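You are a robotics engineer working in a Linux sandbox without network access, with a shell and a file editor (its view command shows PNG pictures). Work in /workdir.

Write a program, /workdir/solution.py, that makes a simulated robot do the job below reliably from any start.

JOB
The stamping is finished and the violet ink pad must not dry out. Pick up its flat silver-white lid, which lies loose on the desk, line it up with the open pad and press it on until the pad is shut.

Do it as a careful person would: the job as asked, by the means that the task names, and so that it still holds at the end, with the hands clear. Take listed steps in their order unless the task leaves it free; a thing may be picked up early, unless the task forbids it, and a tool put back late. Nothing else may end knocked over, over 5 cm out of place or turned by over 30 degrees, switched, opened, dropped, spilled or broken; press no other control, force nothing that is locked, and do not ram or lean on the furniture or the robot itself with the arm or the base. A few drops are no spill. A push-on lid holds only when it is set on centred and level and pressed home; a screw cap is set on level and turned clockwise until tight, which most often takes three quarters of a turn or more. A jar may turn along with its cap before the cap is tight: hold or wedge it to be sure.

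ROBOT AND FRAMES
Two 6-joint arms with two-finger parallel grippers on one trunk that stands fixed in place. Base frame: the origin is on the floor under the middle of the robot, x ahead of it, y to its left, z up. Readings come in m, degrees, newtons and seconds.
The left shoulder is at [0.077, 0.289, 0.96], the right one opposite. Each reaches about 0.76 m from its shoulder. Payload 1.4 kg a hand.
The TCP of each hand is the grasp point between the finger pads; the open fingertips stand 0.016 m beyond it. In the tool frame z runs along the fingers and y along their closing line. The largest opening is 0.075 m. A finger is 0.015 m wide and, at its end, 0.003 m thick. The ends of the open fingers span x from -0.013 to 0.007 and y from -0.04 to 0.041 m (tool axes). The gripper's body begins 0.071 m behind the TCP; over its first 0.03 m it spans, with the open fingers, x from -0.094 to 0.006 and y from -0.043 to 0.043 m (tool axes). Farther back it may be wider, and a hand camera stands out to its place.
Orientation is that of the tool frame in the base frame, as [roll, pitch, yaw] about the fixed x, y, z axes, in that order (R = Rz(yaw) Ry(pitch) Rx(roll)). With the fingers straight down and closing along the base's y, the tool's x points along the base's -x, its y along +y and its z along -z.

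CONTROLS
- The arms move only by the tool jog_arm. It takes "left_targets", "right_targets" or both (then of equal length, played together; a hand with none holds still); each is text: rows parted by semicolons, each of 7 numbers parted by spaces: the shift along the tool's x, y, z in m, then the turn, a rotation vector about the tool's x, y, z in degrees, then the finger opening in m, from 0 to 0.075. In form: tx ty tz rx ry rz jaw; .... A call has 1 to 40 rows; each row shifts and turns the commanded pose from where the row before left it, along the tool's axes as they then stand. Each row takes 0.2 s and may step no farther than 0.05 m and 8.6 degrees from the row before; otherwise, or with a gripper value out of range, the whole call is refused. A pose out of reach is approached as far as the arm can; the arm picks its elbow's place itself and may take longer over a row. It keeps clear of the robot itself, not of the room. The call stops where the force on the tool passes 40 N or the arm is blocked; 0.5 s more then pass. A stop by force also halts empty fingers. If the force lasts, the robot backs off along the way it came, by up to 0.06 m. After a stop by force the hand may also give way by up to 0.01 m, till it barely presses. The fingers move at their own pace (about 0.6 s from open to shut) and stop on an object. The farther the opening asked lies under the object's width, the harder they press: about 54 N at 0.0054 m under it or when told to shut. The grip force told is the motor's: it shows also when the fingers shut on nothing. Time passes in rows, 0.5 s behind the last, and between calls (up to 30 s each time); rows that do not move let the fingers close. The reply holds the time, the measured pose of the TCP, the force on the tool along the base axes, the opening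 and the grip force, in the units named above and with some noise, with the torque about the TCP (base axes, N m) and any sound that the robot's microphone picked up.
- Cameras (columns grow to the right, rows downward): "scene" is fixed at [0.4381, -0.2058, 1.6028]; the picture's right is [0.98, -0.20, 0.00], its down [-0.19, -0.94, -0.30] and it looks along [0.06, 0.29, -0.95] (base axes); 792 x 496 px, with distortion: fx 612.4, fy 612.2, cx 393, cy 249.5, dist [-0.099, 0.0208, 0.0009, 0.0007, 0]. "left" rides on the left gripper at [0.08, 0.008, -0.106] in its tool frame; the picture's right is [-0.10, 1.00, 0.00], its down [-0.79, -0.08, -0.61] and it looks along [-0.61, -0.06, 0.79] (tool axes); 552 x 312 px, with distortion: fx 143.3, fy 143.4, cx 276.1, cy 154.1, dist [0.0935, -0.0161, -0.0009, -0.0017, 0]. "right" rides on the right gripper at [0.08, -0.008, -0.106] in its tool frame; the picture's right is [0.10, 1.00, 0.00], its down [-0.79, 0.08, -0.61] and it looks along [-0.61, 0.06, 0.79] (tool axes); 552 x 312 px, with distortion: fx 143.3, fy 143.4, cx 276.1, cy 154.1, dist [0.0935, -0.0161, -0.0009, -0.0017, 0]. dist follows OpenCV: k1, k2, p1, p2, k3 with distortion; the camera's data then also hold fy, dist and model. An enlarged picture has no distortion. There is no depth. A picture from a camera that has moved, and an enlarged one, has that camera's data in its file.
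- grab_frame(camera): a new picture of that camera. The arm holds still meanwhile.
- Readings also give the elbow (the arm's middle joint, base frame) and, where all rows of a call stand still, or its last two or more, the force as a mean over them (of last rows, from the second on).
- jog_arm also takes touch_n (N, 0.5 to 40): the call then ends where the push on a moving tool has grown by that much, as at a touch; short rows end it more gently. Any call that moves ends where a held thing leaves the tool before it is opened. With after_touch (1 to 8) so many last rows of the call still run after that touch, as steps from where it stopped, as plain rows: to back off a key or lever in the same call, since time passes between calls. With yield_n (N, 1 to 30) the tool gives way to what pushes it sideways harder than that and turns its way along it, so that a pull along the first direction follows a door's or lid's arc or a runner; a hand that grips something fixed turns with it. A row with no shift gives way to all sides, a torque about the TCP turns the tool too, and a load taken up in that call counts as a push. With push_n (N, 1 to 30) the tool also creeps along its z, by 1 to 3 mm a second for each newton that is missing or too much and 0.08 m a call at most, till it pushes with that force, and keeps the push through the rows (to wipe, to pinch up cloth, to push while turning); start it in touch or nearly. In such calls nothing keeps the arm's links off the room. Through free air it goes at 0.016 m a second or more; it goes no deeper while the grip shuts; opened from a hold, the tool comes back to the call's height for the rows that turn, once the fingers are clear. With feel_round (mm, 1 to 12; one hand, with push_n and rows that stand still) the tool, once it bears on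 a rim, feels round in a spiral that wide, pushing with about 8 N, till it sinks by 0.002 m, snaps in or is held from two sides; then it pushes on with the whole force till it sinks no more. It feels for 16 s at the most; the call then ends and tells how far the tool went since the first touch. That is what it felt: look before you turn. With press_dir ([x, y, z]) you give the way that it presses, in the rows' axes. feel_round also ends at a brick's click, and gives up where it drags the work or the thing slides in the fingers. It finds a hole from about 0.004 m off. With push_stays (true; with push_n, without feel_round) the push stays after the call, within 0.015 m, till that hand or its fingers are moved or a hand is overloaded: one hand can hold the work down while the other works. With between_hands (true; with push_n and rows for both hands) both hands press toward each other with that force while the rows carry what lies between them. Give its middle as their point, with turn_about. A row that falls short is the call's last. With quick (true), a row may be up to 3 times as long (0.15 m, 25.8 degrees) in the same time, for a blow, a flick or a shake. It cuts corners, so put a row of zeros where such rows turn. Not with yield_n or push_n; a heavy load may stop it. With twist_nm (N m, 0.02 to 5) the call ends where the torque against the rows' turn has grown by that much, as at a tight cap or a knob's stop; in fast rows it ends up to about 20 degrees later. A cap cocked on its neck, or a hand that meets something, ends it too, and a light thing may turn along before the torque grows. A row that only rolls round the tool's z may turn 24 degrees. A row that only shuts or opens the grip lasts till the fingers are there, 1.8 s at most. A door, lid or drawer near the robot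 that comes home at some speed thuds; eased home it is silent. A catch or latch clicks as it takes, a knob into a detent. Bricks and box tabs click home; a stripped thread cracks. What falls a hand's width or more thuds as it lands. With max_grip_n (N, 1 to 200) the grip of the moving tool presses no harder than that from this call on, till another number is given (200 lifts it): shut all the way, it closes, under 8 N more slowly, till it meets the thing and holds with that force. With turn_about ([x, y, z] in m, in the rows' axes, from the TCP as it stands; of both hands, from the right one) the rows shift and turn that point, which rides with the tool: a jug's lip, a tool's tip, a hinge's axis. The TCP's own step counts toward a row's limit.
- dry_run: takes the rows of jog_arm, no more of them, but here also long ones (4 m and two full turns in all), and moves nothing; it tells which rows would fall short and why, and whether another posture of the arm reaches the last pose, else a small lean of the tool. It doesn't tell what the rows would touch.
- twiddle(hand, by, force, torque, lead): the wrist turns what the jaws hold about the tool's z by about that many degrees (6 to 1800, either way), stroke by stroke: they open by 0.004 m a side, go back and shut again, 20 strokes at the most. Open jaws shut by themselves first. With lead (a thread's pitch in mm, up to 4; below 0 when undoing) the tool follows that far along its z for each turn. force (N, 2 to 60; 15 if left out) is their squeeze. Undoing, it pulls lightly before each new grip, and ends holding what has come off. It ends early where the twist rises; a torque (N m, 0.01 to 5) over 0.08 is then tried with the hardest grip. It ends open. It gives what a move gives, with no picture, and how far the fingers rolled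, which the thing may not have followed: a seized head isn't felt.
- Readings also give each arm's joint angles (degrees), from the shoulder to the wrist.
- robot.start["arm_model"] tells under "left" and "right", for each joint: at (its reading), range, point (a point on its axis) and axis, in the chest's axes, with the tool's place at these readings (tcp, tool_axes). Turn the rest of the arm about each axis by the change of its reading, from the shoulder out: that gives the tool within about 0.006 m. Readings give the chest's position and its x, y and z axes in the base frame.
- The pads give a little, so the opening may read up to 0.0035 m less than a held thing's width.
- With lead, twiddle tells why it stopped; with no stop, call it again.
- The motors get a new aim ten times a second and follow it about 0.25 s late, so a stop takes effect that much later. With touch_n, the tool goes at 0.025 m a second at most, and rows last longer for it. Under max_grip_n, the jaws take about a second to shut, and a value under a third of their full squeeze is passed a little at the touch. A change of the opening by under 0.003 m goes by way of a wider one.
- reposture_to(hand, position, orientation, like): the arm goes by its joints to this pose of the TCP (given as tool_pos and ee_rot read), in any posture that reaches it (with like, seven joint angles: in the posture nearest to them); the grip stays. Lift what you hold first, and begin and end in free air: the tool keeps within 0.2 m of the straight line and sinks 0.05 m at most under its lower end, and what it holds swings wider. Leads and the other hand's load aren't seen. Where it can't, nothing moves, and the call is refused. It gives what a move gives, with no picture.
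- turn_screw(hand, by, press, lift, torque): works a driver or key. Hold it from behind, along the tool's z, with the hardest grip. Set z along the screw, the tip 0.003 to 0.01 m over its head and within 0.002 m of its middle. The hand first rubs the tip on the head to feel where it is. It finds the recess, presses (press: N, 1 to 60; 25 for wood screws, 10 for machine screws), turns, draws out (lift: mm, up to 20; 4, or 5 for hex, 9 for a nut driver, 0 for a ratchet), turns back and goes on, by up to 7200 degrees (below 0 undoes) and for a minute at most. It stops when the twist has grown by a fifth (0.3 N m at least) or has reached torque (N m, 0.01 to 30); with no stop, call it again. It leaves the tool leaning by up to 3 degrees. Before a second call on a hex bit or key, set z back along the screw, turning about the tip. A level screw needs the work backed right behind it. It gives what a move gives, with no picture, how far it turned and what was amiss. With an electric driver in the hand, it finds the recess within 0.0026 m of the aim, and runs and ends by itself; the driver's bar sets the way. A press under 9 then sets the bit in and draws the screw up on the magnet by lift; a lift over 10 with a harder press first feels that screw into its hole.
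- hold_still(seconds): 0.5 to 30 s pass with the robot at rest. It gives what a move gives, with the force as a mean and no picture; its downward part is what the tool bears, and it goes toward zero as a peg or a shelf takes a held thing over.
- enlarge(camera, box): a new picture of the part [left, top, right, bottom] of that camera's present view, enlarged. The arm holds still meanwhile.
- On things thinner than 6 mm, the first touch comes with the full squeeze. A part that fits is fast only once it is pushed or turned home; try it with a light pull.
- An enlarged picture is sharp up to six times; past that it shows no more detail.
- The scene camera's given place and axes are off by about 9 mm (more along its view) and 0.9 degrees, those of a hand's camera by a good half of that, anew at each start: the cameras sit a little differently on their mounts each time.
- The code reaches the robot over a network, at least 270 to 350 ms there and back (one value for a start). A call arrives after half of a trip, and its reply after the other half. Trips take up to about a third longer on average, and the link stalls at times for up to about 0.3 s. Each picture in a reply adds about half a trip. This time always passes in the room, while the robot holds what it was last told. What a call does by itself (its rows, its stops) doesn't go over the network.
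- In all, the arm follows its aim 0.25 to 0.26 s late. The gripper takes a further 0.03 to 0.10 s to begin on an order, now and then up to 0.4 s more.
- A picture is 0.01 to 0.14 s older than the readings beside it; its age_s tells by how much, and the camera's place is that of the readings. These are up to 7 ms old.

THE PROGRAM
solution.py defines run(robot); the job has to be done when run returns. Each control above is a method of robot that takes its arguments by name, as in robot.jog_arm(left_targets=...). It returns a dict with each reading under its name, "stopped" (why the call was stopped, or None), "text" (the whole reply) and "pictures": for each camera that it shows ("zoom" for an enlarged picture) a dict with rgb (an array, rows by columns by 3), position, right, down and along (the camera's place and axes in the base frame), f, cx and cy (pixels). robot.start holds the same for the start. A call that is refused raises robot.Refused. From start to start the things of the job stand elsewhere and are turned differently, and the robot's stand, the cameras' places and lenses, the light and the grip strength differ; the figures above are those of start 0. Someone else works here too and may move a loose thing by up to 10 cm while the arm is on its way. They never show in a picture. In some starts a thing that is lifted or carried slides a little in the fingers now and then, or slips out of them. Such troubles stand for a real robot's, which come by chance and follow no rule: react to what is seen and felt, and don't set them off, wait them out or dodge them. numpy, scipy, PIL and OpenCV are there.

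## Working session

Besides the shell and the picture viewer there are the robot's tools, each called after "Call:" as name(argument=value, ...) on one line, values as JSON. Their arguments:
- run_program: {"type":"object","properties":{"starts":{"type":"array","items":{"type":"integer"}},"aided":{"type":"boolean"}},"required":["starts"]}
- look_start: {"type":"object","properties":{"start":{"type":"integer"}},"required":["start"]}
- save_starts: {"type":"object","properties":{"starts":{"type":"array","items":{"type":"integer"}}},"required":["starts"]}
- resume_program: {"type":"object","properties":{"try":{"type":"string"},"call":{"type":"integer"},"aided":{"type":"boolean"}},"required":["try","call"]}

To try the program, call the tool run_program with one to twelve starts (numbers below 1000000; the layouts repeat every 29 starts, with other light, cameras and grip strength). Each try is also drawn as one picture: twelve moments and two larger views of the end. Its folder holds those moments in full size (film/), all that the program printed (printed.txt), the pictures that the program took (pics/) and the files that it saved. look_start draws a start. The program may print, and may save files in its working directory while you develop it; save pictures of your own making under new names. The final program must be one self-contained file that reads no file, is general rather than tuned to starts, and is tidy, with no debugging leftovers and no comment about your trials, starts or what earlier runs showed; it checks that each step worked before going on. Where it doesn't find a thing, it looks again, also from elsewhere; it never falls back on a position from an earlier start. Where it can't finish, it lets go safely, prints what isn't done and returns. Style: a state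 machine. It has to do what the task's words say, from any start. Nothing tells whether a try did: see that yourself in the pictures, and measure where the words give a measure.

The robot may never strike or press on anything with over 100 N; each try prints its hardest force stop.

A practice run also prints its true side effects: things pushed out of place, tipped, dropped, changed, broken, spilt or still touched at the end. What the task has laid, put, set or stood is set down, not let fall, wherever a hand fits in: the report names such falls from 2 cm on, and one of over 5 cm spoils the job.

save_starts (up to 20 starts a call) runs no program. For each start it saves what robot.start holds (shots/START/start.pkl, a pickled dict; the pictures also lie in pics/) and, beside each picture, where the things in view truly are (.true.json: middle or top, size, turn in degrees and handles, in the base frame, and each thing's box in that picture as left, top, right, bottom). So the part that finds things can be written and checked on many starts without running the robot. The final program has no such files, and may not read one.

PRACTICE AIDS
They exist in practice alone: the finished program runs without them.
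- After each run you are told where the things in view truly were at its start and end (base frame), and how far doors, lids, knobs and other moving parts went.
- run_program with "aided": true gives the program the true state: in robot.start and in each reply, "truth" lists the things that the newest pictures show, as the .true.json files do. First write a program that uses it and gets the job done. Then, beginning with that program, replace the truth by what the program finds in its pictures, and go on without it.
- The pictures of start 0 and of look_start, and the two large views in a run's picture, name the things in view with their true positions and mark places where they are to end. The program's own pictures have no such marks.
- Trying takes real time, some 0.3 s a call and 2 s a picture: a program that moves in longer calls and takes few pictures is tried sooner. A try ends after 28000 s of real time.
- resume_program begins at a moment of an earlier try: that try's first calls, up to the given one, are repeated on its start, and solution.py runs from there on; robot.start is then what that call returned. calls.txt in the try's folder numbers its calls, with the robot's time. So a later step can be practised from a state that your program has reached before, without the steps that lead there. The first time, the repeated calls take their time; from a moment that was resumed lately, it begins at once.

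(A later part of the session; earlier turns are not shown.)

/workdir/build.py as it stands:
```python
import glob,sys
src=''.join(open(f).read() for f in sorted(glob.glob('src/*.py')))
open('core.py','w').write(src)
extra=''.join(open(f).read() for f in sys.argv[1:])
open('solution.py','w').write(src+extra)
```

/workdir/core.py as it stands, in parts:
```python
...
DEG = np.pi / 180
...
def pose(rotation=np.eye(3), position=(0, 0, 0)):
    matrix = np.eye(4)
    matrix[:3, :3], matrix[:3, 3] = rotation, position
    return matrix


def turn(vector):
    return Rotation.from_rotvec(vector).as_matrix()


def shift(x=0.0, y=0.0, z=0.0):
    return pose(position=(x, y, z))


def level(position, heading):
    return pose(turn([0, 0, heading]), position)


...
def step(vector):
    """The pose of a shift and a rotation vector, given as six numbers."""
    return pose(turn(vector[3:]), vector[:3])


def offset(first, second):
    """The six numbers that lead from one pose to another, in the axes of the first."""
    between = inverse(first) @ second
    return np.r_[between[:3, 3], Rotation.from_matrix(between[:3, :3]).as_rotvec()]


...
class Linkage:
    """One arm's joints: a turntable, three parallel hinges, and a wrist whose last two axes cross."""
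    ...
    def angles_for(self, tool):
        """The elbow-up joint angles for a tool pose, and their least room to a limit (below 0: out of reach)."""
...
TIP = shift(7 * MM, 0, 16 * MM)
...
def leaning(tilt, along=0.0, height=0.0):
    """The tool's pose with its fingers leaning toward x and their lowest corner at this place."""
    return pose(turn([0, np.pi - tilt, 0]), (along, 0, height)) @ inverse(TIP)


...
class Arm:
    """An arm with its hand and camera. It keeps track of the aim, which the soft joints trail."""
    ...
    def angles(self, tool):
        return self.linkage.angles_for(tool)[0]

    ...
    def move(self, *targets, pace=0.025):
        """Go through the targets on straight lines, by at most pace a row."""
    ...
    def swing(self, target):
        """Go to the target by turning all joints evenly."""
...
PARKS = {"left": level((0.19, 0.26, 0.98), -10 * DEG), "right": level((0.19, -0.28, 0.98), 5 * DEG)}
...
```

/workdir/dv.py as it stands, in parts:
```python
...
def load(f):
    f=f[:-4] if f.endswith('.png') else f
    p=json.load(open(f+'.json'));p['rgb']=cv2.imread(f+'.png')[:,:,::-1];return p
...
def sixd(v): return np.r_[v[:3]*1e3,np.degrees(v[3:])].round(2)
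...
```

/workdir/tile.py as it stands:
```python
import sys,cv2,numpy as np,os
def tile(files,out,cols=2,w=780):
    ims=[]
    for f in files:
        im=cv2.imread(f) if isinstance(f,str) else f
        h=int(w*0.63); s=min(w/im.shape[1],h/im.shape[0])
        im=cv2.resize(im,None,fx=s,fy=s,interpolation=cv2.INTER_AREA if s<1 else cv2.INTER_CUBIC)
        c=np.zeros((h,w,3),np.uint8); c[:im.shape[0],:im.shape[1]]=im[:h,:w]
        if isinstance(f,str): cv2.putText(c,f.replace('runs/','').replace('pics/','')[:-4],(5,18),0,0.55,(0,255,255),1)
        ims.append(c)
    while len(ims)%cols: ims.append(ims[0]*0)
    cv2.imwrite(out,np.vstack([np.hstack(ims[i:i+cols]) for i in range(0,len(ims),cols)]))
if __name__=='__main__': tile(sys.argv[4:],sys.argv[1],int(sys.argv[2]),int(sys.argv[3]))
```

```bash
cd /workdir && grep -A9 '^SEAT' runs/012_start8/log.txt | grep -v ' lid \[' | cut -c1-190 | sed -n 10,32p; echo; tac runs/012_start39/log.txt | sed '/^ALIGN/q' | tac | cut -c1-190; python3 tile.py mine/a.png 3 520 runs/012_start39/d01{1,2,4,5,6}.jpg runs/012_start8/d016.jpg
```

```text
   31 pad [419.6 -65.1 763.5 0.7 -2.6 -30.7] s0.37 n28 WALL [-2.9 -1.0 8.5 0.0 -4.1 0.0] F[-0.1 -0.3 5.7] vio(421 -57 766 y150 t0) lid(416 -57 777 y-29 t5)
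   UPSET the pad is not where it was
RECOVER t=138
PUT_BACK t=142
SURVEY t=151
   33 pad [406.7 -45.2 762.3 -0.0 0.8 149.4] s0.68 n293  vio(416 -51 766 y149 t0) lid(472 84 766 y1 t0)
PLAN t=157
--
SEAT t=295
   64 pad [418.5 -60.6 764.3 -0.7 2.5 149.0] s0.80 n28 WALL [-1.1 -1.6 8.1 -0.5 -4.6 -0.3] F[-1.3 0.7 6.7] vio(419 -54 766 y149 t0) lid(417 -55 778 y-30 t6)
   65 pad [418.7 -62.1 764.6 0.7 -2.5 -30.9] s0.92 n29 WALL [-0.4 -0.3 7.6 -0.5 -4.7 -0.5] F[-6.0 5.8 6.3] vio(420 -54 766 y149 t0) lid(418 -56 778 y-30 t6)
   66 pad [420.9 -64.7 766.0 0.6 -2.4 -30.8] s0.86 n30 WALL [2.2 0.4 5.6 -0.1 -2.5 -0.7] F[-3.7 3.4 5.5] vio(425 -58 766 y150 t0) lid(423 -59 776 y-30 t4)
   67 pad [420.5 -65.4 766.1 0.5 -2.4 -30.6] s0.90 n28 WALL [-0.7 0.7 6.8 0.7 -0.0 -1.1] F[-1.9 2.3 -0.6] vio(424 -56 766 y150 t0) lid(422 -57 774 y-30 t2)
--
SEAT t=341
   76 pad [423.0 -66.3 762.3 -1.4 0.3 -33.2] s0.89 n28 WALL [-1.9 -0.0 9.0 -0.3 -4.1 0.0] F[-2.2 1.3 5.0] vio(425 -57 766 y150 t0) lid(423 -58 776 y-32 t3)
   77 pad [424.6 -68.3 763.4 -1.3 0.4 -33.2] s0.84 n30 WALL [0.9 -0.2 7.8 -0.3 -4.8 0.1] F[-4.0 2.5 4.9] vio(428 -60 766 y150 t0) lid(426 -62 777 y-32 t3)
   78 pad [425.9 -70.5 764.3 -1.4 0.5 -33.1] s0.84 n30 WALL [2.4 0.6 6.9 -0.0 -2.4 -0.0] F[-4.0 4.0 4.6] vio(431 -62 766 y150 t0) lid(430 -65 775 y-32 t1)
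   79 pad [426.5 -70.9 764.7 -1.3 0.6 -33.1] s0.87 n30 WALL [1.6 0.8 7.0 0.6 -2.6 -0.2] F[-1.5 2.5 1.4] vio(431 -62 766 y150 t0) lid(430 -64 775 y-32 t1)
--
SEAT t=378
   86 pad [429.9 -70.1 759.5 3.3 -2.1 144.1] s0.09 n29 WALL [-0.2 -1.5 10.7 -0.5 -4.9 -0.2] F[0.6 -0.1 5.6] vio(433 -64 766 y149 t0) lid(431 -64 776 y-34 t4)
   UPSET the pad is not where it was

ALIGN t=581
   126 lid [494.3 40.5 787.9 2.3 -4.5 1.4] s0.87 n215 tip [-4.9 0.1 6.8 29.9] 
   126 pad [502.9 14.1 757.8 2.5 -0.9 1.8] s0.78 n86 WALL [-7.2 28.2 26.1 -0.2 -3.7 -0.3] F[-1.6 -0.4 2.1] vio(500 15 766 y3 t0) lid(492 40 794 y3 t4)
   127 lid [499.2 13.6 778.5 2.5 -4.4 1.6] s0.86 n216 tip [-4.9 0.0 6.8 29.9] 
   127 pad [504.4 13.6 758.4 2.5 -0.8 1.9] s0.75 n37 WALL [-4.9 1.2 17.1 0.1 -3.6 -0.1] F[-0.1 0.2 2.3] vio(500 15 766 y3 t0) lid(497 13 784 y3 t4)
   128 lid [499.4 11.6 779.1 2.1 -4.1 1.5] s0.87 n215 tip [-4.9 0.1 6.8 29.9] 
   128 pad [504.2 14.4 758.5 2.5 -0.8 1.8] s0.73 n40 WALL [-4.5 -1.6 18.0 -0.4 -3.4 -0.2] F[-1.0 -1.0 2.1] vio(500 15 766 y3 t0) lid(497 11 785 y3 t3)
   129 lid [500.7 12.8 779.5 2.1 -4.2 2.0] s0.86 n216 tip [-4.8 0.0 6.8 30.0] 
   129 pad [504.0 15.3 758.4 2.4 -0.8 1.8] s0.74 n41 WALL [-3.0 -1.9 18.3 -0.3 -3.4 0.4] F[-0.4 -1.2 1.5] vio(500 15 766 y3 t0) lid(499 12 785 y4 t3)
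   130 lid [499.7 15.3 777.9 2.5 -4.3 1.3] s0.86 n215 tip [-4.9 0.0 6.8 29.9] 
   130 pad [504.1 15.2 758.4 2.4 -0.8 1.8] s0.72 n37 WALL [-4.0 1.4 16.5 0.0 -3.6 -0.4] F[1.4 -1.6 3.5] vio(500 15 766 y3 t0) lid(498 15 784 y3 t4)
   131 lid [499.6 14.5 778.0 2.5 -4.2 2.0] s0.85 n215 tip [-4.9 0.0 6.8 29.9] 
   131 pad [504.3 14.5 758.5 2.4 -0.8 1.9] s0.72 n38 WALL [-4.3 0.7 16.8 0.1 -3.4 0.3] F[-0.6 0.0 2.2] vio(500 15 766 y3 t0) lid(498 14 784 y4 t3)
   132 lid [500.6 13.8 779.0 2.6 -4.2 1.6] s0.86 n216 tip [-4.9 0.1 6.9 29.9] 
   132 pad [504.1 14.6 758.4 2.4 -0.8 1.8] s0.73 n38 WALL [-3.2 0.3 17.8 0.1 -3.4 -0.1] F[-0.1 -1.2 2.0] vio(500 15 766 y3 t0) lid(498 13 785 y3 t3)
SEAT t=615
   133 lid [503.2 12.9 769.3 2.2 -4.6 1.7] s0.84 n216 tip [-4.7 0.0 6.7 30.0] 
   133 pad [504.9 14.6 758.7 2.5 -0.6 1.8] s0.52 n28 WALL [-1.5 -1.2 7.3 -0.2 -4.0 0.0] F[-2.4 0.6 4.2] vio(502 14 766 y4 t0) lid(501 13 775 y3 t4)
   134 lid [506.0 11.3 768.9 2.0 -4.7 1.6] s0.84 n215 tip [-4.7 -0.0 6.7 30.0] 
   134 pad [506.2 15.3 759.5 -2.4 0.6 -178.1] s0.85 n28 WALL [-0.1 -3.4 6.1 -0.4 -4.1 -0.2] F[-5.5 4.1 4.5] vio(505 13 766 y4 t0) lid(504 11 775 y3 t4)
   135 lid [508.6 11.0 764.7 1.9 -1.1 1.6] s0.82 n215 tip [-4.5 -0.1 6.5 31.1] 
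   135 pad [507.9 15.3 760.1 -2.4 0.5 -178.1] s0.97 n28 WALL [0.7 -3.9 4.3 -0.5 -0.6 -0.3] F[-5.3 4.8 2.4] vio(507 13 766 y3 t0) lid(508 10 771 y3 t1)
   HEARD jog_arm snap
   136 lid [508.3 10.1 764.7 2.0 -0.9 1.4] s0.83 n217 tip [-4.5 -0.1 6.5 31.2] 
   136 pad [508.5 15.1 760.3 -2.4 0.5 -178.1] s0.76 n6 WALL [-0.3 -4.4 4.1 -0.4 -0.5 -0.5] F[-0.8 1.7 0.0] vio(507 13 766 y3 t0) lid(507 11 770 y3 t0)
RELEASE t=633
PRESS t=639
   137 lid [509.7 11.7 764.2 2.1 -0.6 1.2] s0.79 n242 tip [-8.5 2.8 39.5 30.6] vio(507 13 766 y3 t0) lid(507 11 770 y3 t0)
   138 lid [506.5 12.5 765.5 -1.8 -0.1 -179.1] s0.75 n216 tip [3.7 -1.2 16.2 30.9] vio(507 13 766 y3 t0) lid(507 11 770 y3 t0)
   139 lid [506.5 12.7 765.4 -1.9 -0.1 -179.1] s0.78 n216 tip [-0.1 0.2 17.4 30.1] vio(507 13 766 y3 t0) lid(507 11 770 y3 t0)
   140 lid [510.2 12.0 764.0 1.9 -0.4 0.9] s0.83 n242 tip [-5.3 3.5 52.2 28.7] vio(508 13 766 y3 t0) lid(508 11 770 y3 t0)
WITHDRAW t=663
```

View /workdir/mine/a.png

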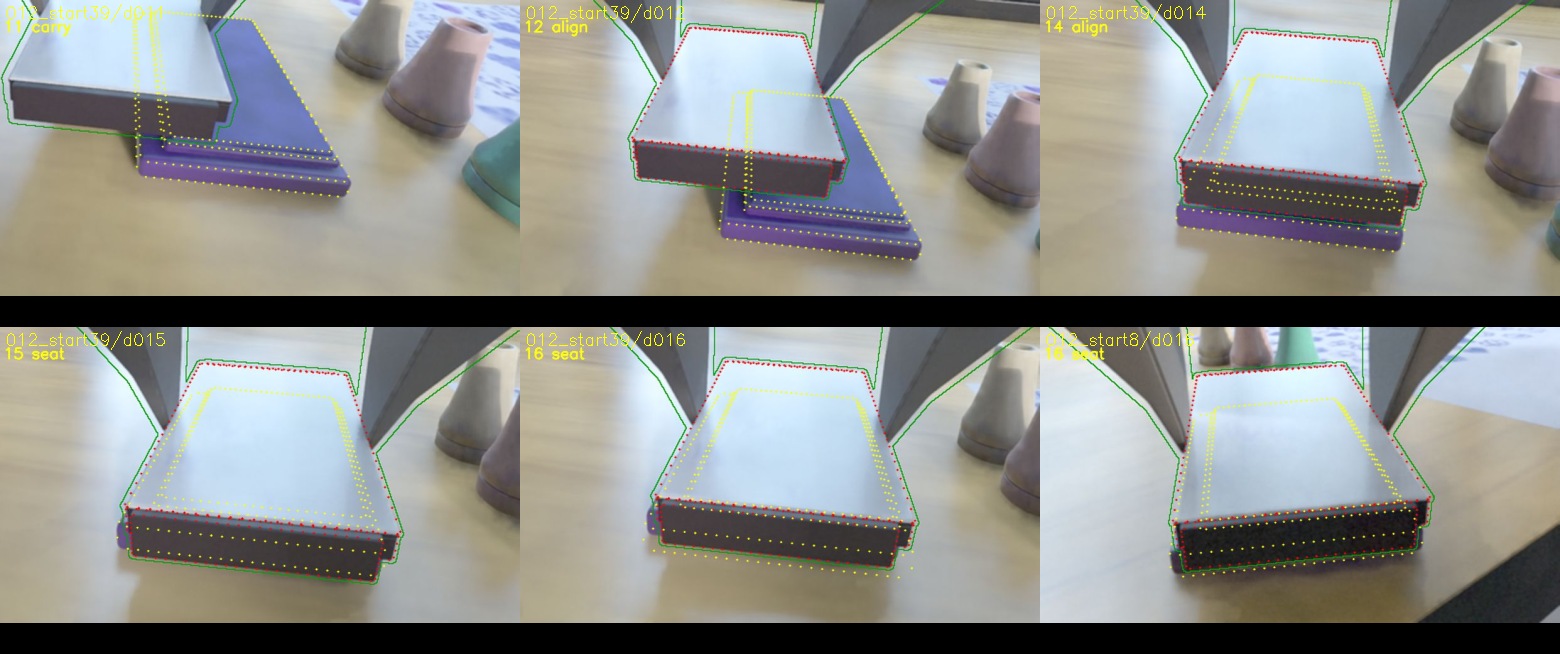

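```bash
cd /workdir && grep -h ' pad \[' runs/012_start8/log.txt | awk '$9!="" {print $1,$8,$9,$10}' | awk '{n=substr($4,2)+0; if(n>60) printf "%s:%s%s%s  ",$1,$2,$3,$4}'; echo; grep -h ' pad \[' runs/012_start39/log.txt | awk '{n=substr($10,2)+0; if(n>60) printf "%s:%s%s%s  ",$1,$8,$9,$10}'; ls runs/012_start8/pics | head -30 | tr '\n' ' '; python3 tile.py mine/a.png 2 780 runs/012_start8/d00{2}.jpg runs/012_start8/d01{2,3,4}.jpg 2>/dev/null || python3 tile.py mine/a.png 2 780 runs/012_start8/d002.jpg runs/012_start8/d01{2,3,4}.jpg
```

```text
2:150.1]s0.66n293  12:-31.0]s0.70n103  13:-30.9]s0.68n116  19:149.7]s0.65n293  28:-30.7]s0.67n112  29:-30.9]s0.68n111  33:149.4]s0.68n293  42:-28.2]s0.61n102  43:-29.3]s0.60n111  46:149.4]s0.67n293  56:-30.9]s0.67n103  57:-31.1]s0.67n108  70:147.0]s0.69n149  71:-33.0]s0.72n116  82:-120.7]s0.48n116  83:144.0]s0.75n127  84:144.2]s0.73n117  88:153.3]s0.66n293  97:154.1]s0.64n131  98:-26.1]s0.68n98  103:-25.8]s0.30n73  105:150.3]s0.68n298  114:150.7]s0.61n118  115:150.6]s0.59n126  118:150.2]s0.69n298  127:149.3]s0.77n119  128:-30.6]s0.72n112  133:150.6]s0.69n298  142:147.7]s0.77n109  143:148.3]s0.73n112  151:149.8]s0.69n298  161:-23.7]s0.29n98  162:90.4]s0.08n101  163:-8.7]s0.05n82  165:149.9]s0.68n298  174:148.6]s0.68n136  175:148.4]s0.71n108  183:149.6]s0.68n298  
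2:5.2]s0.71n298  11:6.2]s0.87n106  12:6.3]s0.77n134  18:5.1]s0.72n298  27:5.7]s0.88n105  28:6.1]s0.77n137  34:3.6]s0.70n298  44:3.9]s0.82n103  45:4.0]s0.77n123  48:1.4]s0.68n298  57:1.2]s0.81n109  58:1.4]s0.78n115  66:0.1]s0.68n298  75:0.6]s0.82n109  76:0.7]s0.72n135  82:-0.4]s0.68n298  91:-3.2]s0.74n136  92:-3.4]s0.68n77  99:4.3]s0.72n293  108:3.1]s0.75n133  109:3.2]s0.81n100  114:2.8]s0.72n293  125:1.5]s0.77n130  126:1.8]s0.78n86  000_left.json 000_left.png 000_right.json 000_right.png 000_scene.json 000_scene.png 003_scene.json 003_scene.png 004_zoom.json 004_zoom.png 005_scene.json 005_scene.png 006_zoom.json 006_zoom.png 007_scene.json 007_scene.png 010_zoom.json 010_zoom.png 012_left.json 012_left.png 013_zoom.json 013_zoom.png 016_zoom.json 016_zoom.png 018_zoom.json 018_zoom.png 021_zoom.json 021_zoom.png 023_zoom.json 023_zoom.png 
```

View /workdir/mine/a.png

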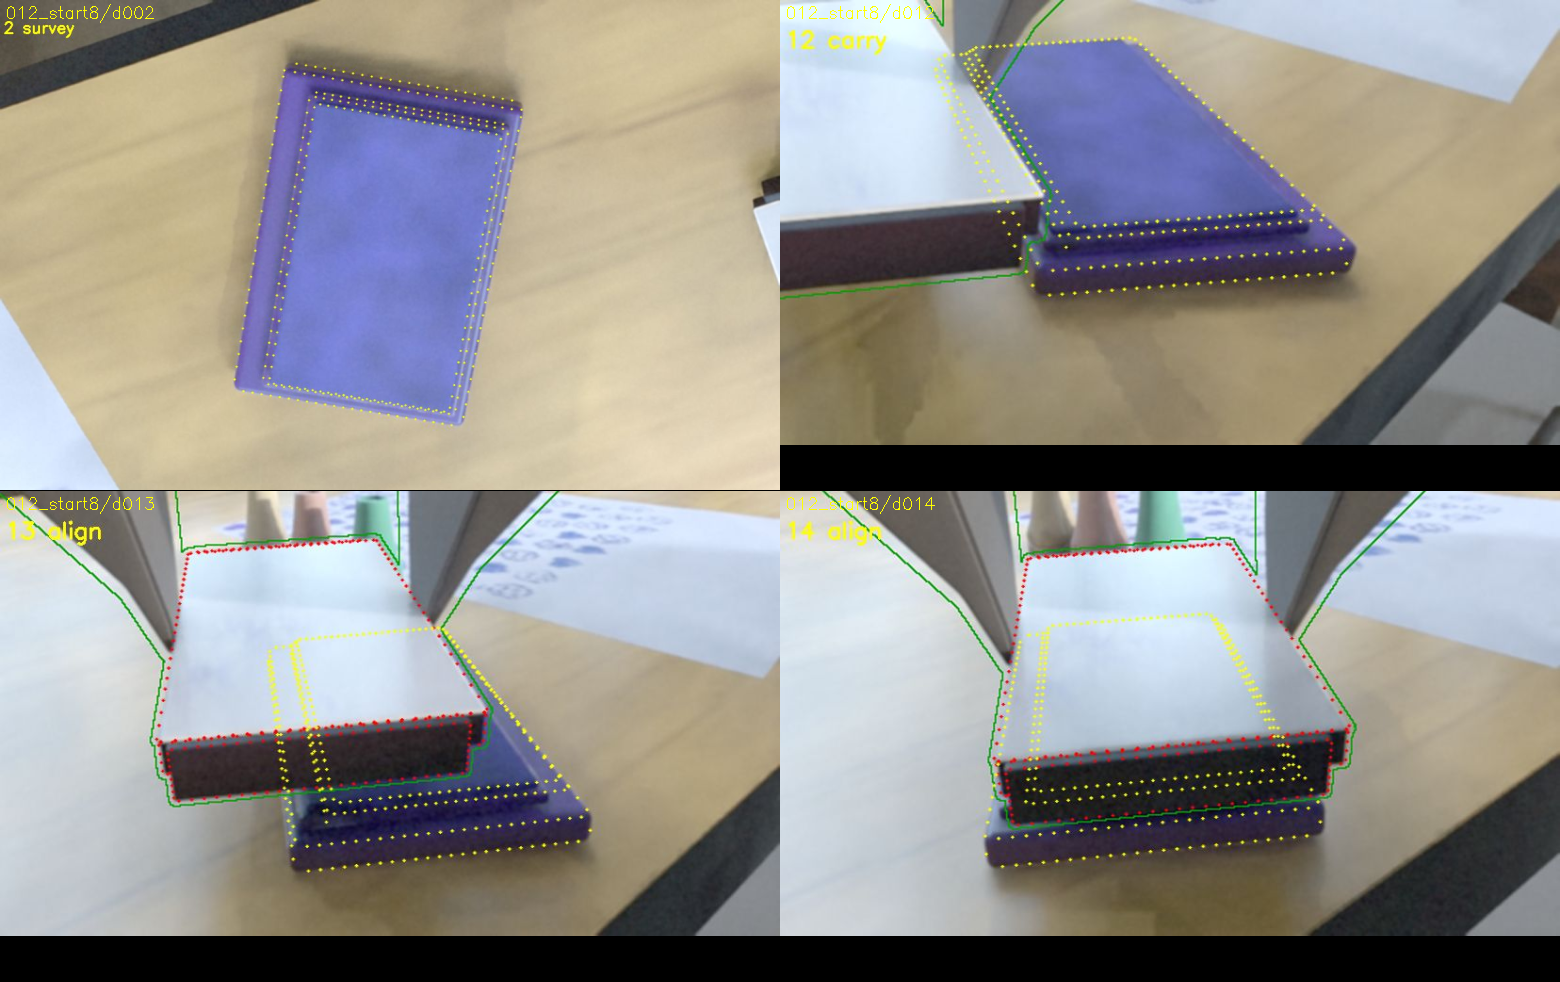

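```bash
cd /workdir && cat > t20.py <<'E'
import pickle,numpy as np
for f,h in (('runs/011_start8/log.pkl',-31),('runs/011_start39/log.pkl',5)):
    s,L=pickle.load(open(f,'rb'));c,sn=np.cos(np.radians(h)),np.sin(np.radians(h));R=np.array([[c,sn],[-sn,c]]);row=[];prev=None
    print(f)
    for l in L[12:]:
        T={t['name']:t for t in l['reply'].get('truth',[])}
        if 'violet ink pad' not in T: continue
        p=np.array(T['violet ink pad']['centre'])*1e3;q=np.array(T['lid of the violet ink pad']['centre'])*1e3
        d=R@(q-p)[:2];m=R@(p-prev)[:2] if prev is not None else [0,0];prev=p
        row.append('%4.1f %4.1f z%2.0f t%d F%.0f pad%+.0f%+.0f'%(*d,q[2]-766,T['lid of the violet ink pad']['tilt'],l['reply']['left_force'][2],*m))
        if len(l['aims'])==1 or len(row)>3: print(l['shot'],' | '.join(row));row=[]
        if l['shot']>62: break
E
python3 t20.py | cut -c1-150
```

```text
runs/011_start8/log.pkl
13 -0.2  2.2 z10 t0 F3 pad+0+0 |  0.7  2.7 z 5 t0 F2 pad+1-1 |  0.7  2.7 z 5 t1 F5 pad+2+0 | -0.7  3.1 z 5 t0 F-2 pad+0+0
16  6.7  0.5 z13 t0 F2 pad-5+1 |  7.5  1.0 z13 t1 F6 pad+1-1 |  8.9  0.7 z11 t2 F6 pad+1+1 |  9.4 -0.2 z11 t2 F-1 pad-1+0
19 -1.9  1.2 z 9 t0 F1 pad+0+0 | -0.7  3.1 z 5 t0 F3 pad+1-2 |  0.7  2.7 z 5 t1 F4 pad+1-0 |  0.2  3.6 z 5 t0 F-4 pad-4+1
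22  8.1  0.2 z13 t0 F3 pad-4+1 |  8.1  0.2 z13 t1 F5 pad+1-0 |  9.4 -0.2 z10 t3 F7 pad+0+0 |  8.9  0.7 z 9 t4 F-2 pad-3+1
25  2.7 -0.7 z 8 t0 F3 pad+0+0 |  3.8 -2.4 z 8 t0 F5 pad+1+1 |  4.6 -1.9 z 9 t1 F7 pad+3-1 |  4.6 -1.9 z 8 t0 F-2 pad-1+0
28  2.2  0.2 z 8 t0 F2 pad+0+0 |  3.6 -0.2 z 8 t0 F4 pad+1-0 |  3.6 -0.2 z 8 t1 F8 pad+3-1 |  1.7  1.0 z 8 t0 F-0 pad+0+0
31  1.4 -0.3 z 8 t0 F1 pad-5+1 |  1.4 -0.3 z 8 t1 F5 pad+1-1 |  2.2  0.2 z 9 t1 F7 pad+3-1 | -1.9  1.2 z 8 t0 F-4 pad+0+0
34  2.1  2.4 z10 t0 F1 pad-2-0 |  3.4  2.1 z 8 t0 F4 pad+1+1 |  3.4  2.1 z 9 t1 F5 pad+3-2 | -0.2  2.2 z 6 t1 F-3 pad-4+2
37  4.5  0.3 z11 t0 F2 pad-3+1 |  3.9  1.2 z 8 t0 F3 pad+1-1 |  4.5  0.3 z 9 t1 F5 pad+4-0 |  0.7  2.7 z 8 t0 F-3 pad-1-1
40 -0.5  0.9 z10 t0 F3 pad-1+0 |  0.7  2.7 z 5 t0 F2 pad-0-1 | -0.2  2.2 z 5 t1 F4 pad+4-1 | -0.2  2.2 z 5 t1 F-2 pad-5+2
43  5.8  0.0 z12 t0 F2 pad-4+0 |  6.3 -0.9 z11 t0 F4 pad+1-0 |  6.3 -0.9 z11 t1 F6 pad+4-0 | -0.5  0.9 z 9 t1 F-2 pad+0+0
46 -0.7  3.1 z12 t0 F2 pad+0+0 | -0.2  2.2 z 5 t0 F2 pad-1+1 | -0.2  2.2 z 5 t1 F3 pad+4-1 | -0.7  3.1 z 5 t1 F-2 pad-7+2
49  4.6 -1.9 z12 t0 F4 pad-1+0 |  6.0 -2.2 z11 t0 F6 pad+0+0 |  6.0 -2.2 z11 t1 F6 pad+3-1 |  0.0  0.0 z 9 t1 F-2 pad+0+0
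52 -1.2  3.9 z11 t0 F3 pad+0+0 | -0.2  2.2 z 5 t0 F3 pad+0+1 |  0.7  2.7 z 5 t1 F3 pad+3-1 | -0.2  2.2 z 5 t0 F-3 pad-5+2
55  5.1 -2.7 z11 t0 F2 pad-4+0 |  6.5 -3.1 z11 t1 F4 pad+1-0 |  6.5 -3.1 z11 t0 F6 pad+3-1 |  5.5 -1.4 z10 t1 F-2 pad-1-1
58 -0.5  6.7 z11 t0 F3 pad+0+0 |  1.4  5.5 z 8 t0 F3 pad+1+1 |  2.2  6.0 z 9 t1 F5 pad+2-1 | -1.0  7.5 z 8 t0 F-4 pad+0+0
61 -1.2 -1.9 z11 t0 F3 pad-1+0 | -0.3 -1.4 z 8 t0 F4 pad+1-1 |  1.0 -1.7 z 9 t1 F6 pad+3-1 | -3.6  0.2 z 8 t0 F-3 pad+0+0
runs/011_start39/log.pkl
13 -1.1 -0.9 z 9 t0 F1 pad+0+0 | -0.2 -2.0 z 8 t0 F2 pad+1-0 | -0.2 -2.0 z 5 t1 F4 pad+1-0 | -0.2 -2.0 z 5 t0 F-1 pad-2+2
16  1.6 -5.2 z11 t0 F1 pad-1+1 |  2.6 -5.2 z 8 t0 F2 pad+0+0 |  3.5 -5.3 z 8 t0 F5 pad+0+0 |  1.6 -4.2 z 8 t0 F0 pad+0+0
19 -2.2 -1.8 z 9 t0 F1 pad+0+0 | -1.2 -1.9 z 8 t0 F3 pad+0+0 |  0.7 -3.1 z 5 t1 F3 pad+0+0 | -0.2 -2.0 z 5 t0 F-2 pad-3+2
22  4.5 -6.4 z13 t0 F1 pad+0+1 |  4.5 -5.4 z 8 t0 F2 pad+0+0 |  4.5 -5.4 z 8 t0 F5 pad+0+0 |  1.7 -3.2 z 7 t1 F-1 pad+0+0
25 -3.2 -1.7 z 8 t0 F0 pad+0+0 | -2.2 -1.8 z 8 t1 F2 pad+1-1 | -1.3 -2.9 z 7 t1 F3 pad+1-0 | -2.2 -1.8 z 8 t1 F-0 pad+0+0
28  0.8 -2.1 z14 t0 F2 pad+0+0 | -0.3 -3.0 z 6 t0 F1 pad-1+2 |  0.7 -3.1 z 5 t0 F2 pad+2-1 | -0.2 -2.0 z 8 t1 F-3 pad-2+2
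31 -1.4 -4.9 z12 t0 F2 pad+0+0 | -0.4 -5.0 z 8 t0 F1 pad+0+0 | -0.4 -5.0 z 6 t0 F4 pad+0+0 | -0.3 -3.0 z 5 t1 F-1 pad-4+1
34  3.6 -4.3 z12 t0 F2 pad-1+1 |  4.5 -5.4 z 8 t0 F2 pad+0+0 |  4.5 -5.4 z 8 t0 F3 pad+0+0 |  0.8 -2.1 z 8 t1 F-1 pad+0+0
37 -0.1 -1.0 z 9 t0 F2 pad+0+0 |  1.8 -2.2 z 8 t0 F2 pad+0+0 |  1.8 -2.2 z 8 t0 F5 pad+0+0 |  0.0  0.0 z 9 t1 F1 pad+0+0
40  0.9 -1.1 z 9 t0 F1 pad+0+0 |  1.9 -1.2 z 8 t0 F3 pad+0+0 |  1.9 -1.2 z 7 t1 F5 pad+0+0 |  1.0 -0.1 z 8 t1 F0 pad+0+0
43  1.7 -3.2 z11 t0 F2 pad+0+0 |  1.7 -3.2 z 8 t0 F3 pad+0+0 |  2.7 -3.3 z 8 t0 F4 pad+0+0 |  1.8 -2.2 z 7 t1 F-1 pad+0+0
46  4.8 -2.4 z10 t0 F1 pad-3+3 |  4.9 -1.4 z 8 t0 F3 pad+0+0 |  3.9 -1.3 z 8 t0 F4 pad+2-1 |  3.9 -1.3 z 8 t0 F0 pad+0+0
49  1.6 -4.2 z10 t0 F2 pad+0+0 |  1.7 -3.2 z 8 t0 F4 pad+0+0 |  2.6 -4.2 z 8 t0 F5 pad+0+0 |  2.6 -4.2 z 8 t0 F0 pad+0+0
52  4.0 -0.3 z11 t0 F2 pad-1+2 |  4.0 -0.3 z 8 t0 F4 pad+0+0 |  5.0 -0.4 z 7 t1 F5 pad+0+0 |  3.1  0.7 z 8 t1 F0 pad-1+1
55  2.5 -6.2 z 9 t0 F2 pad-0-1 |  2.4 -7.2 z 8 t0 F3 pad+1-0 |  3.5 -6.3 z 8 t0 F5 pad-0-1 |  2.6 -5.2 z 8 t0 F0 pad+0+0
58  1.3  3.9 z 9 t0 F1 pad+0+0 |  1.3  2.9 z 9 t1 F3 pad+2-1 |  1.3  3.9 z 9 t1 F4 pad+2-2 |  1.3  2.9 z 9 t1 F1 pad+0+1
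61 -2.5 -5.8 z12 t0 F1 pad+0+0 | -1.6 -6.9 z 8 t0 F2 pad+0+0 | -0.6 -7.0 z 8 t1 F4 pad+0+0 | -1.5 -5.9 z 9 t1 F-1 pad+1-1
```

```bash
cd /workdir && cat > t21.py <<'E'
from dv import *
for f in ('runs/011_start8/log.pkl','runs/011_start39/log.pkl'):
    s,L=pickle.load(open(f,'rb'));k=Linkage(s,'left');print(f)
    for l in L[1:7]+L[7:24]:
        if l['side']!='left' : continue
        A=[k.angles_for(a)[0] for a in [l['before']]+l['aims']]
        q=k.angles_for(l['tool'])[0]
        print(l['shot'],len(l['aims']),'lag',np.degrees(A[-1]-q).round(2),'last',np.degrees(A[-1]-A[max(0,len(A)-6)]).round(1))
E
python3 t21.py | cut -c1-130
```

```text
runs/011_start8/log.pkl
0 7 lag [ 0.28  0.6   0.22 -0.52  0.56  0.14] last [  8.   10.3   0.5 -29.5  10.9   5.5]
0 9 lag [-0.17  0.8   0.02 -0.06 -0.32 -0.21] last [ 0.   2.   2.7 -4.7  0.   0. ]
1 9 lag [-0.07  0.79  0.49 -0.77 -0.16 -0.46] last [-0.   2.5  2.  -4.5 -0.  -0. ]
2 9 lag [-0.14  0.65  0.06  0.11 -0.15 -0.13] last [-0.   2.5  1.9 -4.5 -0.  -0. ]
3 9 lag [-0.4   0.74  0.17 -0.35 -0.45 -0.22] last [-0.   2.9  1.4 -4.3 -0.  -0. ]
4 3 lag [-0.3   0.73 -0.17  0.08 -0.32 -0.29] last [0. 0. 0. 0. 0. 0.]
5 2 lag [-0.2  -0.68 -0.61  0.26 -0.21 -0.18] last [ 0.  -4.2 -2.1  6.3  0.   0. ]
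6 5 lag [ 0.11 -0.11 -0.27 -0.26 -0.56 -0.57] last [  6.7   0.2   0.6  -3.7 -10.  -19.2]
7 10 lag [-0.2   1.15 -0.4  -0.06 -0.42 -0.31] last [-0.   2.5  1.9 -4.4 -0.  -0. ]
8 10 lag [-0.25  0.61  0.24 -0.32 -0.3  -0.21] last [-0.   2.6  1.7 -4.3 -0.  -0. ]
9 10 lag [-0.35  0.6   0.55 -0.63 -0.37 -0.47] last [-0.   2.6  1.7 -4.3 -0.  -0. ]
10 9 lag [-0.12  0.93 -0.01 -0.38  0.07 -0.21] last [-0.   2.7  1.6 -4.3 -0.  -0. ]
11 3 lag [-0.07  0.95  0.21 -0.53  0.03 -0.23] last [-0.   0.8  0.2 -1.  -0.  -0. ]
12 3 lag [-0.07  1.64  0.23 -0.62 -0.01 -0.15] last [-0.   0.8  0.2 -1.  -0.  -0. ]
13 1 lag [-0.04 -0.44 -0.43  1.72  0.05 -0.09] last [-0.  -2.2 -0.9  3.1  0.  -0. ]
13 9 lag [-0.15  0.96  0.31 -0.53 -0.31 -0.36] last [-0.   2.6  1.6 -4.3 -0.  -0. ]
14 3 lag [-0.14  1.51  0.71 -1.27 -0.31 -0.4 ] last [-0.   0.8  0.3 -1.  -0.  -0. ]
15 3 lag [-0.18  1.91  0.79 -1.36 -0.42 -0.39] last [-0.   0.8  0.2 -1.  -0.  -0. ]
16 1 lag [-0.09 -0.1   0.02  1.32 -0.35 -0.32] last [ 0.  -2.2 -0.9  3.1  0.   0. ]
16 9 lag [-0.1   0.84  0.22 -0.58 -0.1  -0.15] last [-0.   2.8  1.5 -4.4 -0.  -0. ]
17 3 lag [-0.08  0.92  0.22 -0.14 -0.06 -0.13] last [-0.   0.8  0.2 -1.  -0.  -0. ]
18 3 lag [-0.11  1.55  0.41 -0.47 -0.15 -0.17] last [-0.   0.8  0.2 -1.  -0.  -0. ]
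19 1 lag [-0.07 -0.32 -0.45  1.35 -0.11 -0.11] last [ 0.  -2.3 -0.8  3.2 -0.   0. ]
runs/011_start39/log.pkl
0 7 lag [ 0.34  0.73  0.48 -0.69  0.55  0.17] last [  7.    8.7   2.6 -30.1  11.    4.5]
0 9 lag [-0.12  1.02 -0.2  -0.05 -0.07 -0.15] last [ 0.   2.   2.7 -4.7  0.   0. ]
1 9 lag [-0.37  0.67  0.3  -0.42 -0.67 -0.48] last [-0.   2.5  1.9 -4.4 -0.  -0. ]
2 9 lag [-0.31  0.61  0.37 -0.38 -0.47 -0.3 ] last [-0.   2.5  1.9 -4.4 -0.  -0. ]
3 9 lag [-0.18  0.62  0.4  -0.6  -0.31 -0.28] last [-0.   2.8  1.4 -4.2 -0.  -0. ]
4 3 lag [-0.13  0.59 -0.17 -0.11 -0.12 -0.09] last [0. 0. 0. 0. 0. 0.]
5 2 lag [-0.07 -0.81 -0.71  0.41 -0.01 -0.01] last [ 0.  -4.1 -2.1  6.2  0.   0. ]
6 3 lag [-0.07  0.54 -0.68  0.2   0.19  0.08] last [  1.4  13.7 -25.   12.2   1.1   8.1]
7 10 lag [-0.37  0.78  0.37 -0.59 -0.45 -0.16] last [-0.   1.4  2.8 -4.3 -0.  -0. ]
8 10 lag [-0.33  0.59  0.75 -0.69 -0.45 -0.59] last [-0.   0.9  3.8 -4.6 -0.  -0. ]
9 9 lag [-0.31  0.34  0.82 -0.65 -0.44 -0.5 ] last [-0.   0.8  3.9 -4.7 -0.  -0. ]
10 9 lag [-0.25  0.12  0.93 -0.83 -0.11 -0.37] last [-0.   0.8  3.8 -4.6 -0.  -0. ]
11 3 lag [-0.3   0.66  0.78 -0.55 -0.29 -0.29] last [-0.   0.3  0.7 -1.1 -0.  -0. ]
12 3 lag [-0.26  0.93  0.88 -0.65 -0.28 -0.25] last [-0.   0.4  0.6 -1.  -0.  -0. ]
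13 1 lag [-0.22 -0.36 -0.27  1.13 -0.28 -0.25] last [ 0.  -1.1 -1.9  3.   0.   0. ]
13 9 lag [-0.4   0.55  0.17 -0.37 -0.4  -0.47] last [-0.   0.6  4.2 -4.8 -0.  -0. ]
14 3 lag [-0.37  0.74  0.48 -0.63 -0.42 -0.53] last [-0.   0.3  0.8 -1.1 -0.  -0. ]
15 3 lag [-0.38  1.    1.26 -1.66 -0.43 -0.54] last [-0.   0.3  0.7 -1.  -0.  -0. ]
16 1 lag [-0.35  0.32 -1.26  1.32 -0.38 -0.41] last [-0.  -1.  -2.   3.1  0.   0. ]
16 9 lag [-0.29  0.63 -0.3   0.02 -0.09 -0.36] last [-0.   1.   3.4 -4.5 -0.  -0. ]
17 3 lag [-0.27  0.74  0.5  -0.68 -0.16 -0.37] last [-0.   0.4  0.7 -1.  -0.  -0. ]
18 3 lag [-0.28  1.23  0.15 -0.41 -0.15 -0.32] last [-0.   0.4  0.6 -1.  -0.  -0. ]
19 1 lag [-0.2   0.18 -1.46  1.37 -0.1  -0.2 ] last [ 0.  -1.2 -1.8  3.   0.   0. ]
```

```bash
cd /workdir && cat > probe2.py <<'E'

def run(robot):
    A=Arm(robot,'left');B=Arm(robot,'right');B.swing(PARKS['right']@leaning(0));K=A.linkage
    for P in (level((0.53,-0.02,0.86),-10*DEG),level((0.47,-0.01,0.86),-77*DEG)):
        T=P@leaning(30*DEG);A.swing(T);d=P[:3,:3]@[0.5,0,-1]
        q=A.angles(T);qa=A.angles(shift(*-d*0.024)@T);sg=np.where(q-qa>0,1,-1);pre=-sg*np.array([1.2,0,0,0,1.5,1.2])*DEG
        print('dq',np.degrees(q-qa).round(1))
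        line=lambda a,b,s:[a+(b-a)*f for f in s]
        ease=lambda n:np.sin(np.linspace(0,np.pi/2,n+1)[1:])
        V={'old':[qa,qa+pre,qa+pre,qa,*line(qa,q,np.linspace(0,1,6)[1:])],
           'merge6':[qa,qa+pre,qa+pre,*line(qa+pre,q,np.linspace(0,1,7)[1:])],
           'ease12':[qa,qa+pre,qa+pre,*line(qa+pre,q,ease(12))],
           'ease30':[qa,qa+pre,qa+pre,*line(qa+pre,q,ease(30))],
           'lin30':[qa,qa+pre,qa+pre,*line(qa+pre,q,np.linspace(0,1,31)[1:])]}
        for name,way in V.items():
            E=[];S=[];G=[]
            for i in range(8):
                A.move(*map(K.pose_at,way));t0=A.tool@TIP;E.append(P[:3,:3].T@(t0-T@TIP)[:3,3]*1e3);G.append(np.degrees(q-A.angles(A.tool)))
                A.move(shift(*d*0.009)@A.aim,pace=0.002 if i%2 else 0.0007);S.append(P[:3,:3].T@((A.tool@TIP-t0)[:3,3]-d*0.009)*1e3)
            E=np.array(E);S=np.array(S)
            print(name,'sd',E.std(0).round(1),'lag',np.mean(G,0).round(2),np.std(G,0).round(2),'step slow',S[::2].mean(0).round(1),S[::2].std(0).round(1),'fast',S[1::2].mean(0).round(1),S[1::2].std(0).round(1))
E
python3 build.py probe2.py
```

```text
(no output)
```

Call:
run_program(starts=[39], aided=true)

```text
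start 39: the program ran to its end; ended at 649 s after 163 calls; force stops 0; side effects: none; picture: runs/013_start39/film.png
truly, at the start (base frame, m): violet ink pad middle [0.535, -0.032, 0.766], turned -85.0 degrees; lid of the violet ink pad middle [0.48, 0.08, 0.766], turned -90.0 degrees; teal smile stamp middle [0.503, -0.123, 0.782], turned -90.0 degrees; cover of the teal stamp middle [0.503, -0.123, 0.763], turned -90.0 degrees; pink wink stamp middle [0.538, -0.115, 0.782], turned -50.0 degrees; cover of the pink stamp middle [0.538, -0.115, 0.763], turned -50.0 degrees; cream heart stamp middle [0.571, -0.109, 0.782], turned -100.0 degrees; cover of the cream stamp middle [0.571, -0.109, 0.763], turned -100.0 degrees; half stamped sheet middle [0.523, -0.241, 0.76], its own corners [[0.363, -0.155, 0.76], [0.389, -0.364, 0.76], [0.684, -0.327, 0.76], [0.658, -0.119, 0.761]], 100% lying open
truly, at the end (base frame, m): violet ink pad middle [0.535, -0.032, 0.766], turned -85.0 degrees; teal smile stamp middle [0.503, -0.123, 0.782], turned -90.0 degrees; pink wink stamp middle [0.538, -0.115, 0.782], turned -50.0 degrees; lid of the violet ink pad middle [0.48, 0.08, 0.766], turned -90.0 degrees; cover of the teal stamp middle [0.503, -0.123, 0.763], turned -90.0 degrees; cover of the pink stamp middle [0.538, -0.115, 0.763], turned -50.0 degrees; cream heart stamp middle [0.571, -0.109, 0.782], turned -100.0 degrees; cover of the cream stamp middle [0.571, -0.109, 0.763], turned -100.0 degrees; half stamped sheet middle [0.523, -0.241, 0.76], its own corners [[0.363, -0.155, 0.76], [0.389, -0.364, 0.76], [0.684, -0.327, 0.76], [0.658, -0.119, 0.761]], 100% lying open
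dq [-0.6  3.8 -1.6 -2.3 -0.3 -0.5]
old sd [2.1 0.6 1. ] lag [-0.18 -0.19  0.79 -0.8  -0.39 -0.18] [0.11 0.79 1.3  0.51 0.16 0.12] step slow [ 1.9 -0.3  1.2] [0.6 0.5 0.8] fast [ 1.  -0.7  1.6] [0.7 0.5 0.6]
merge6 sd [1.6 0.8 1.1] lag [-0.07 -1.69  3.39 -1.68 -0.36 -0.  ] [0.09 0.51 1.06 0.52 0.2  0.13] step slow [ 1.8 -0.1  0.9] [1.2 1.1 1.3] fast [ 0.1  0.1 -0.4] [0.8 0.6 1.3]
ease12 sd [1.3 0.2 0.6] lag [ 0.03 -2.97  5.69 -2.48 -0.32  0.23] [0.07 0.2  0.42 0.26 0.12 0.08] step slow [0.5 0.4 0.1] [0.9 0.6 0.6] fast [-0.   0.4 -1. ] [0.7 0.3 1. ]
ease30 sd [1.  1.3 0.8] lag [-0.07 -4.06  7.52 -2.8  -0.31  0.26] [0.12 0.42 0.67 0.23 0.2  0.12] step slow [0.9 0.  0.4] [0.5 0.3 0.7] fast [-0.8  1.2 -0.5] [1.1 0.4 0.9]
lin30 sd [1.  0.7 3.4] lag [-0.15 -4.72  7.06 -1.34 -0.05  0.96] [0.06 0.31 0.46 0.7  0.16 0.35] step slow [ 1.2 -0.4 -1.9] [1.  0.3 0.9] fast [-0.  -0.  -0.1] [0.6 0.6 1.2]
dq [ 1.   3.   0.5 -3.8  0.4  1. ]
old sd [1.4 0.8 1.2] lag [ 0.43 -4.88  5.   -0.2   0.92  2.3 ] [0.11 0.23 0.31 0.27 0.14 0.11] step slow [ 0.5 -0.7 -0.2] [0.4 0.8 0.8] fast [ 0.1 -0.5  0.1] [1.2 0.8 2.6]
merge6 sd [1.  0.6 1.3] lag [ 0.24 -5.36  5.97 -0.22  0.81  2.  ] [0.1  0.16 0.4  0.25 0.22 0.18] step slow [-0.8 -1.1 -1.4] [1.  0.7 1.4] fast [-0.4 -1.5 -2. ] [0.7 0.7 0.7]
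ease12 sd [1.4 0.8 1.6] lag [ 0.07 -6.07  6.88 -0.66  0.93  1.86] [0.13 0.23 0.32 0.15 0.25 0.14] step slow [-0.1 -0.6 -1. ] [0.7 0.6 0.8] fast [-0.5 -1.1 -0.4] [0.6 0.3 1.1]
ease30 sd [1.2 1.2 1. ] lag [ 0.02 -7.07  8.68 -1.18  0.96  1.72] [0.07 0.45 0.7  0.33 0.2  0.15] step slow [-0.4 -1.5 -1.7] [1.  0.8 1.1] fast [-1.2 -0.7 -2.2] [0.6 0.6 0.5]
lin30 sd [1.2 0.7 2.6] lag [ 0.14 -6.61  6.59  1.13  0.95  1.06] [0.14 0.54 1.64 1.43 0.15 0.28] step slow [-0.4 -1.4 -2.1] [0.4 0.6 1.1] fast [-1.1 -1.4 -1.1] [0.7 0.7 1.3]
```

```bash
cd /workdir && cat > t22.py <<'E'
from dv import *
for f in ('runs/011_start8/log.pkl','runs/011_start39/log.pkl'):
    s,L=pickle.load(open(f,'rb'));k=Linkage(s,'left');print(f)
    L=[l for l in L if l['side']=='left'][:85]
    def sim(qt,qr,mode=0):
        C=L[0]['before'];out=[]
        for i,l in enumerate(L):
            p=[l['before']]+l['aims']
            for a,b in zip(p,p[1:]):
                v=offset(a,b)
                if qt: v[:3]=np.round(v[:3]/qt)*qt
                if qr: v[3:]=np.round(v[3:]/qr)*qr
                C=C@(step(v) if mode==0 else pose(turn(v[3:]))@pose(position=v[:3]))
            if len(l['aims'])>=9 and i>9: out.append(sixd(offset(C,l['tool'])))
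        return np.array(out)
    o=sim(0,0);print(o.T.round(1))
    for qt,qr,m in ((0,0,0),(1e-4,0,0),(1e-3,0,0),(0,.1*DEG,0),(1e-4,.1*DEG,0),(0,0,1)):
        o=sim(qt,qr,m);print(qt,round(qr/DEG,2),m,o.std(0).round(2),np.diff(o,axis=0).std(0).round(2))
E
python3 t22.py | cut -c1-170
```

```text
runs/011_start8/log.pkl
[[-5.3 -4.2 -6.5 -4.9 -5.4 -6.4 -3.7 -3.2 -3.8 -3.2 -2.  -3.1 -3.6 -3.2 -3.5 -3.2 -3.4 -3.2 -2.2 -3.8]
 [-3.  -1.7 -1.3 -1.  -0.4 -1.4 -2.  -2.2 -2.  -0.7 -1.9 -0.6 -0.4 -0.7 -1.2 -1.1 -0.6 -0.2 -0.3 -0.9]
 [-4.9 -5.6 -6.3 -5.1 -6.5 -4.7 -4.9 -2.8 -3.4 -4.  -4.  -4.2 -4.6 -4.7 -5.6 -4.2 -4.7 -4.2 -3.8 -3.9]
 [-0.1  0.3 -0.1  0.1  0.   0.2 -0.2  0.2 -0.  -0.2  0.   0.2 -0.2  0.2  0.  -0.1 -0.1  0.  -0.  -0. ]
 [-0.6 -0.5 -0.8 -0.5 -0.9 -0.6 -0.5 -0.2 -0.2 -0.4 -0.2 -0.4 -0.4 -0.4 -0.4 -0.5 -0.4 -0.4 -0.3 -0.5]
 [-0.2 -0.2 -0.3 -0.1 -0.3 -0.2 -0.2 -0.2 -0.2 -0.1 -0.2 -0.  -0.  -0.2 -0.2 -0.1 -0.  -0.3 -0.   0. ]]
0 0.0 0 [1.2  0.73 0.89 0.13 0.17 0.1 ] [1.16 0.72 0.93 0.23 0.18 0.13]
0.0001 0.0 0 [0.88 0.67 1.   0.13 0.17 0.1 ] [1.18 0.75 0.93 0.23 0.18 0.13]
0.001 0.0 0 [ 6.21  0.67 19.22  0.13  0.17  0.1 ] [1.61 0.83 1.42 0.23 0.18 0.13]
0 0.1 0 [1.21 0.7  0.89 0.15 0.17 0.1 ] [1.16 0.73 0.94 0.25 0.19 0.14]
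0.0001 0.1 0 [0.88 0.66 1.   0.15 0.17 0.1 ] [1.18 0.75 0.94 0.25 0.19 0.14]
0 0.0 1 [1.04 0.89 0.93 0.13 0.17 0.1 ] [1.17 0.73 0.92 0.23 0.18 0.13]
runs/011_start39/log.pkl
[[-4.  -2.4 -2.1 -1.3 -2.7 -0.  -1.4 -2.4 -1.5 -0.8 -0.9 -2.  -2.1 -2.8 -4.  -3.8 -2.9 -3.  -3.6 -1. ]
 [-3.  -2.7 -3.  -2.5 -2.6 -2.1 -2.4 -2.2 -2.2 -1.9 -2.3 -3.2 -2.7 -3.5 -2.8 -2.2 -1.9 -2.6 -3.8 -3.2]
 [-6.2 -5.  -6.  -4.6 -6.  -3.4 -6.7 -5.5 -6.5 -5.2 -5.2 -6.9 -6.6 -7.2 -7.2 -7.6 -6.6 -7.5 -7.7 -5.7]
 [ 0.1  0.2  0.1  0.3  0.3  0.1  0.4  0.1  0.1  0.1  0.1  0.1  0.1  0.   0.2 -0.   0.1  0.3  0.2  0. ]
 [-0.7 -0.2 -0.5 -0.3 -0.4 -0.4 -0.6 -0.6 -0.7 -0.4 -0.4 -0.5 -0.6 -0.5 -0.4 -0.5 -0.5 -0.6 -0.8 -0.5]
 [-0.4 -0.2 -0.2 -0.2 -0.1 -0.2 -0.2  0.  -0.3 -0.3 -0.2 -0.3 -0.3 -0.1 -0.4 -0.2 -0.2 -0.3 -0.3 -0.1]]
0 0.0 0 [1.11 0.5  1.1  0.1  0.14 0.1 ] [1.2  0.57 1.42 0.16 0.2  0.15]
0.0001 0.0 0 [1.16 0.44 0.82 0.1  0.14 0.1 ] [1.16 0.56 1.44 0.16 0.2  0.15]
0.001 0.0 0 [4.95 6.3  8.31 0.1  0.14 0.1 ] [1.93 0.7  1.86 0.16 0.2  0.15]
0 0.1 0 [1.11 0.5  1.08 0.11 0.14 0.1 ] [1.2  0.56 1.44 0.17 0.2  0.16]
0.0001 0.1 0 [1.17 0.44 0.82 0.11 0.14 0.1 ] [1.16 0.56 1.46 0.17 0.2  0.16]
0 0.0 1 [1.49 0.58 2.31 0.1  0.14 0.1 ] [1.23 0.56 1.42 0.16 0.2  0.15]
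```

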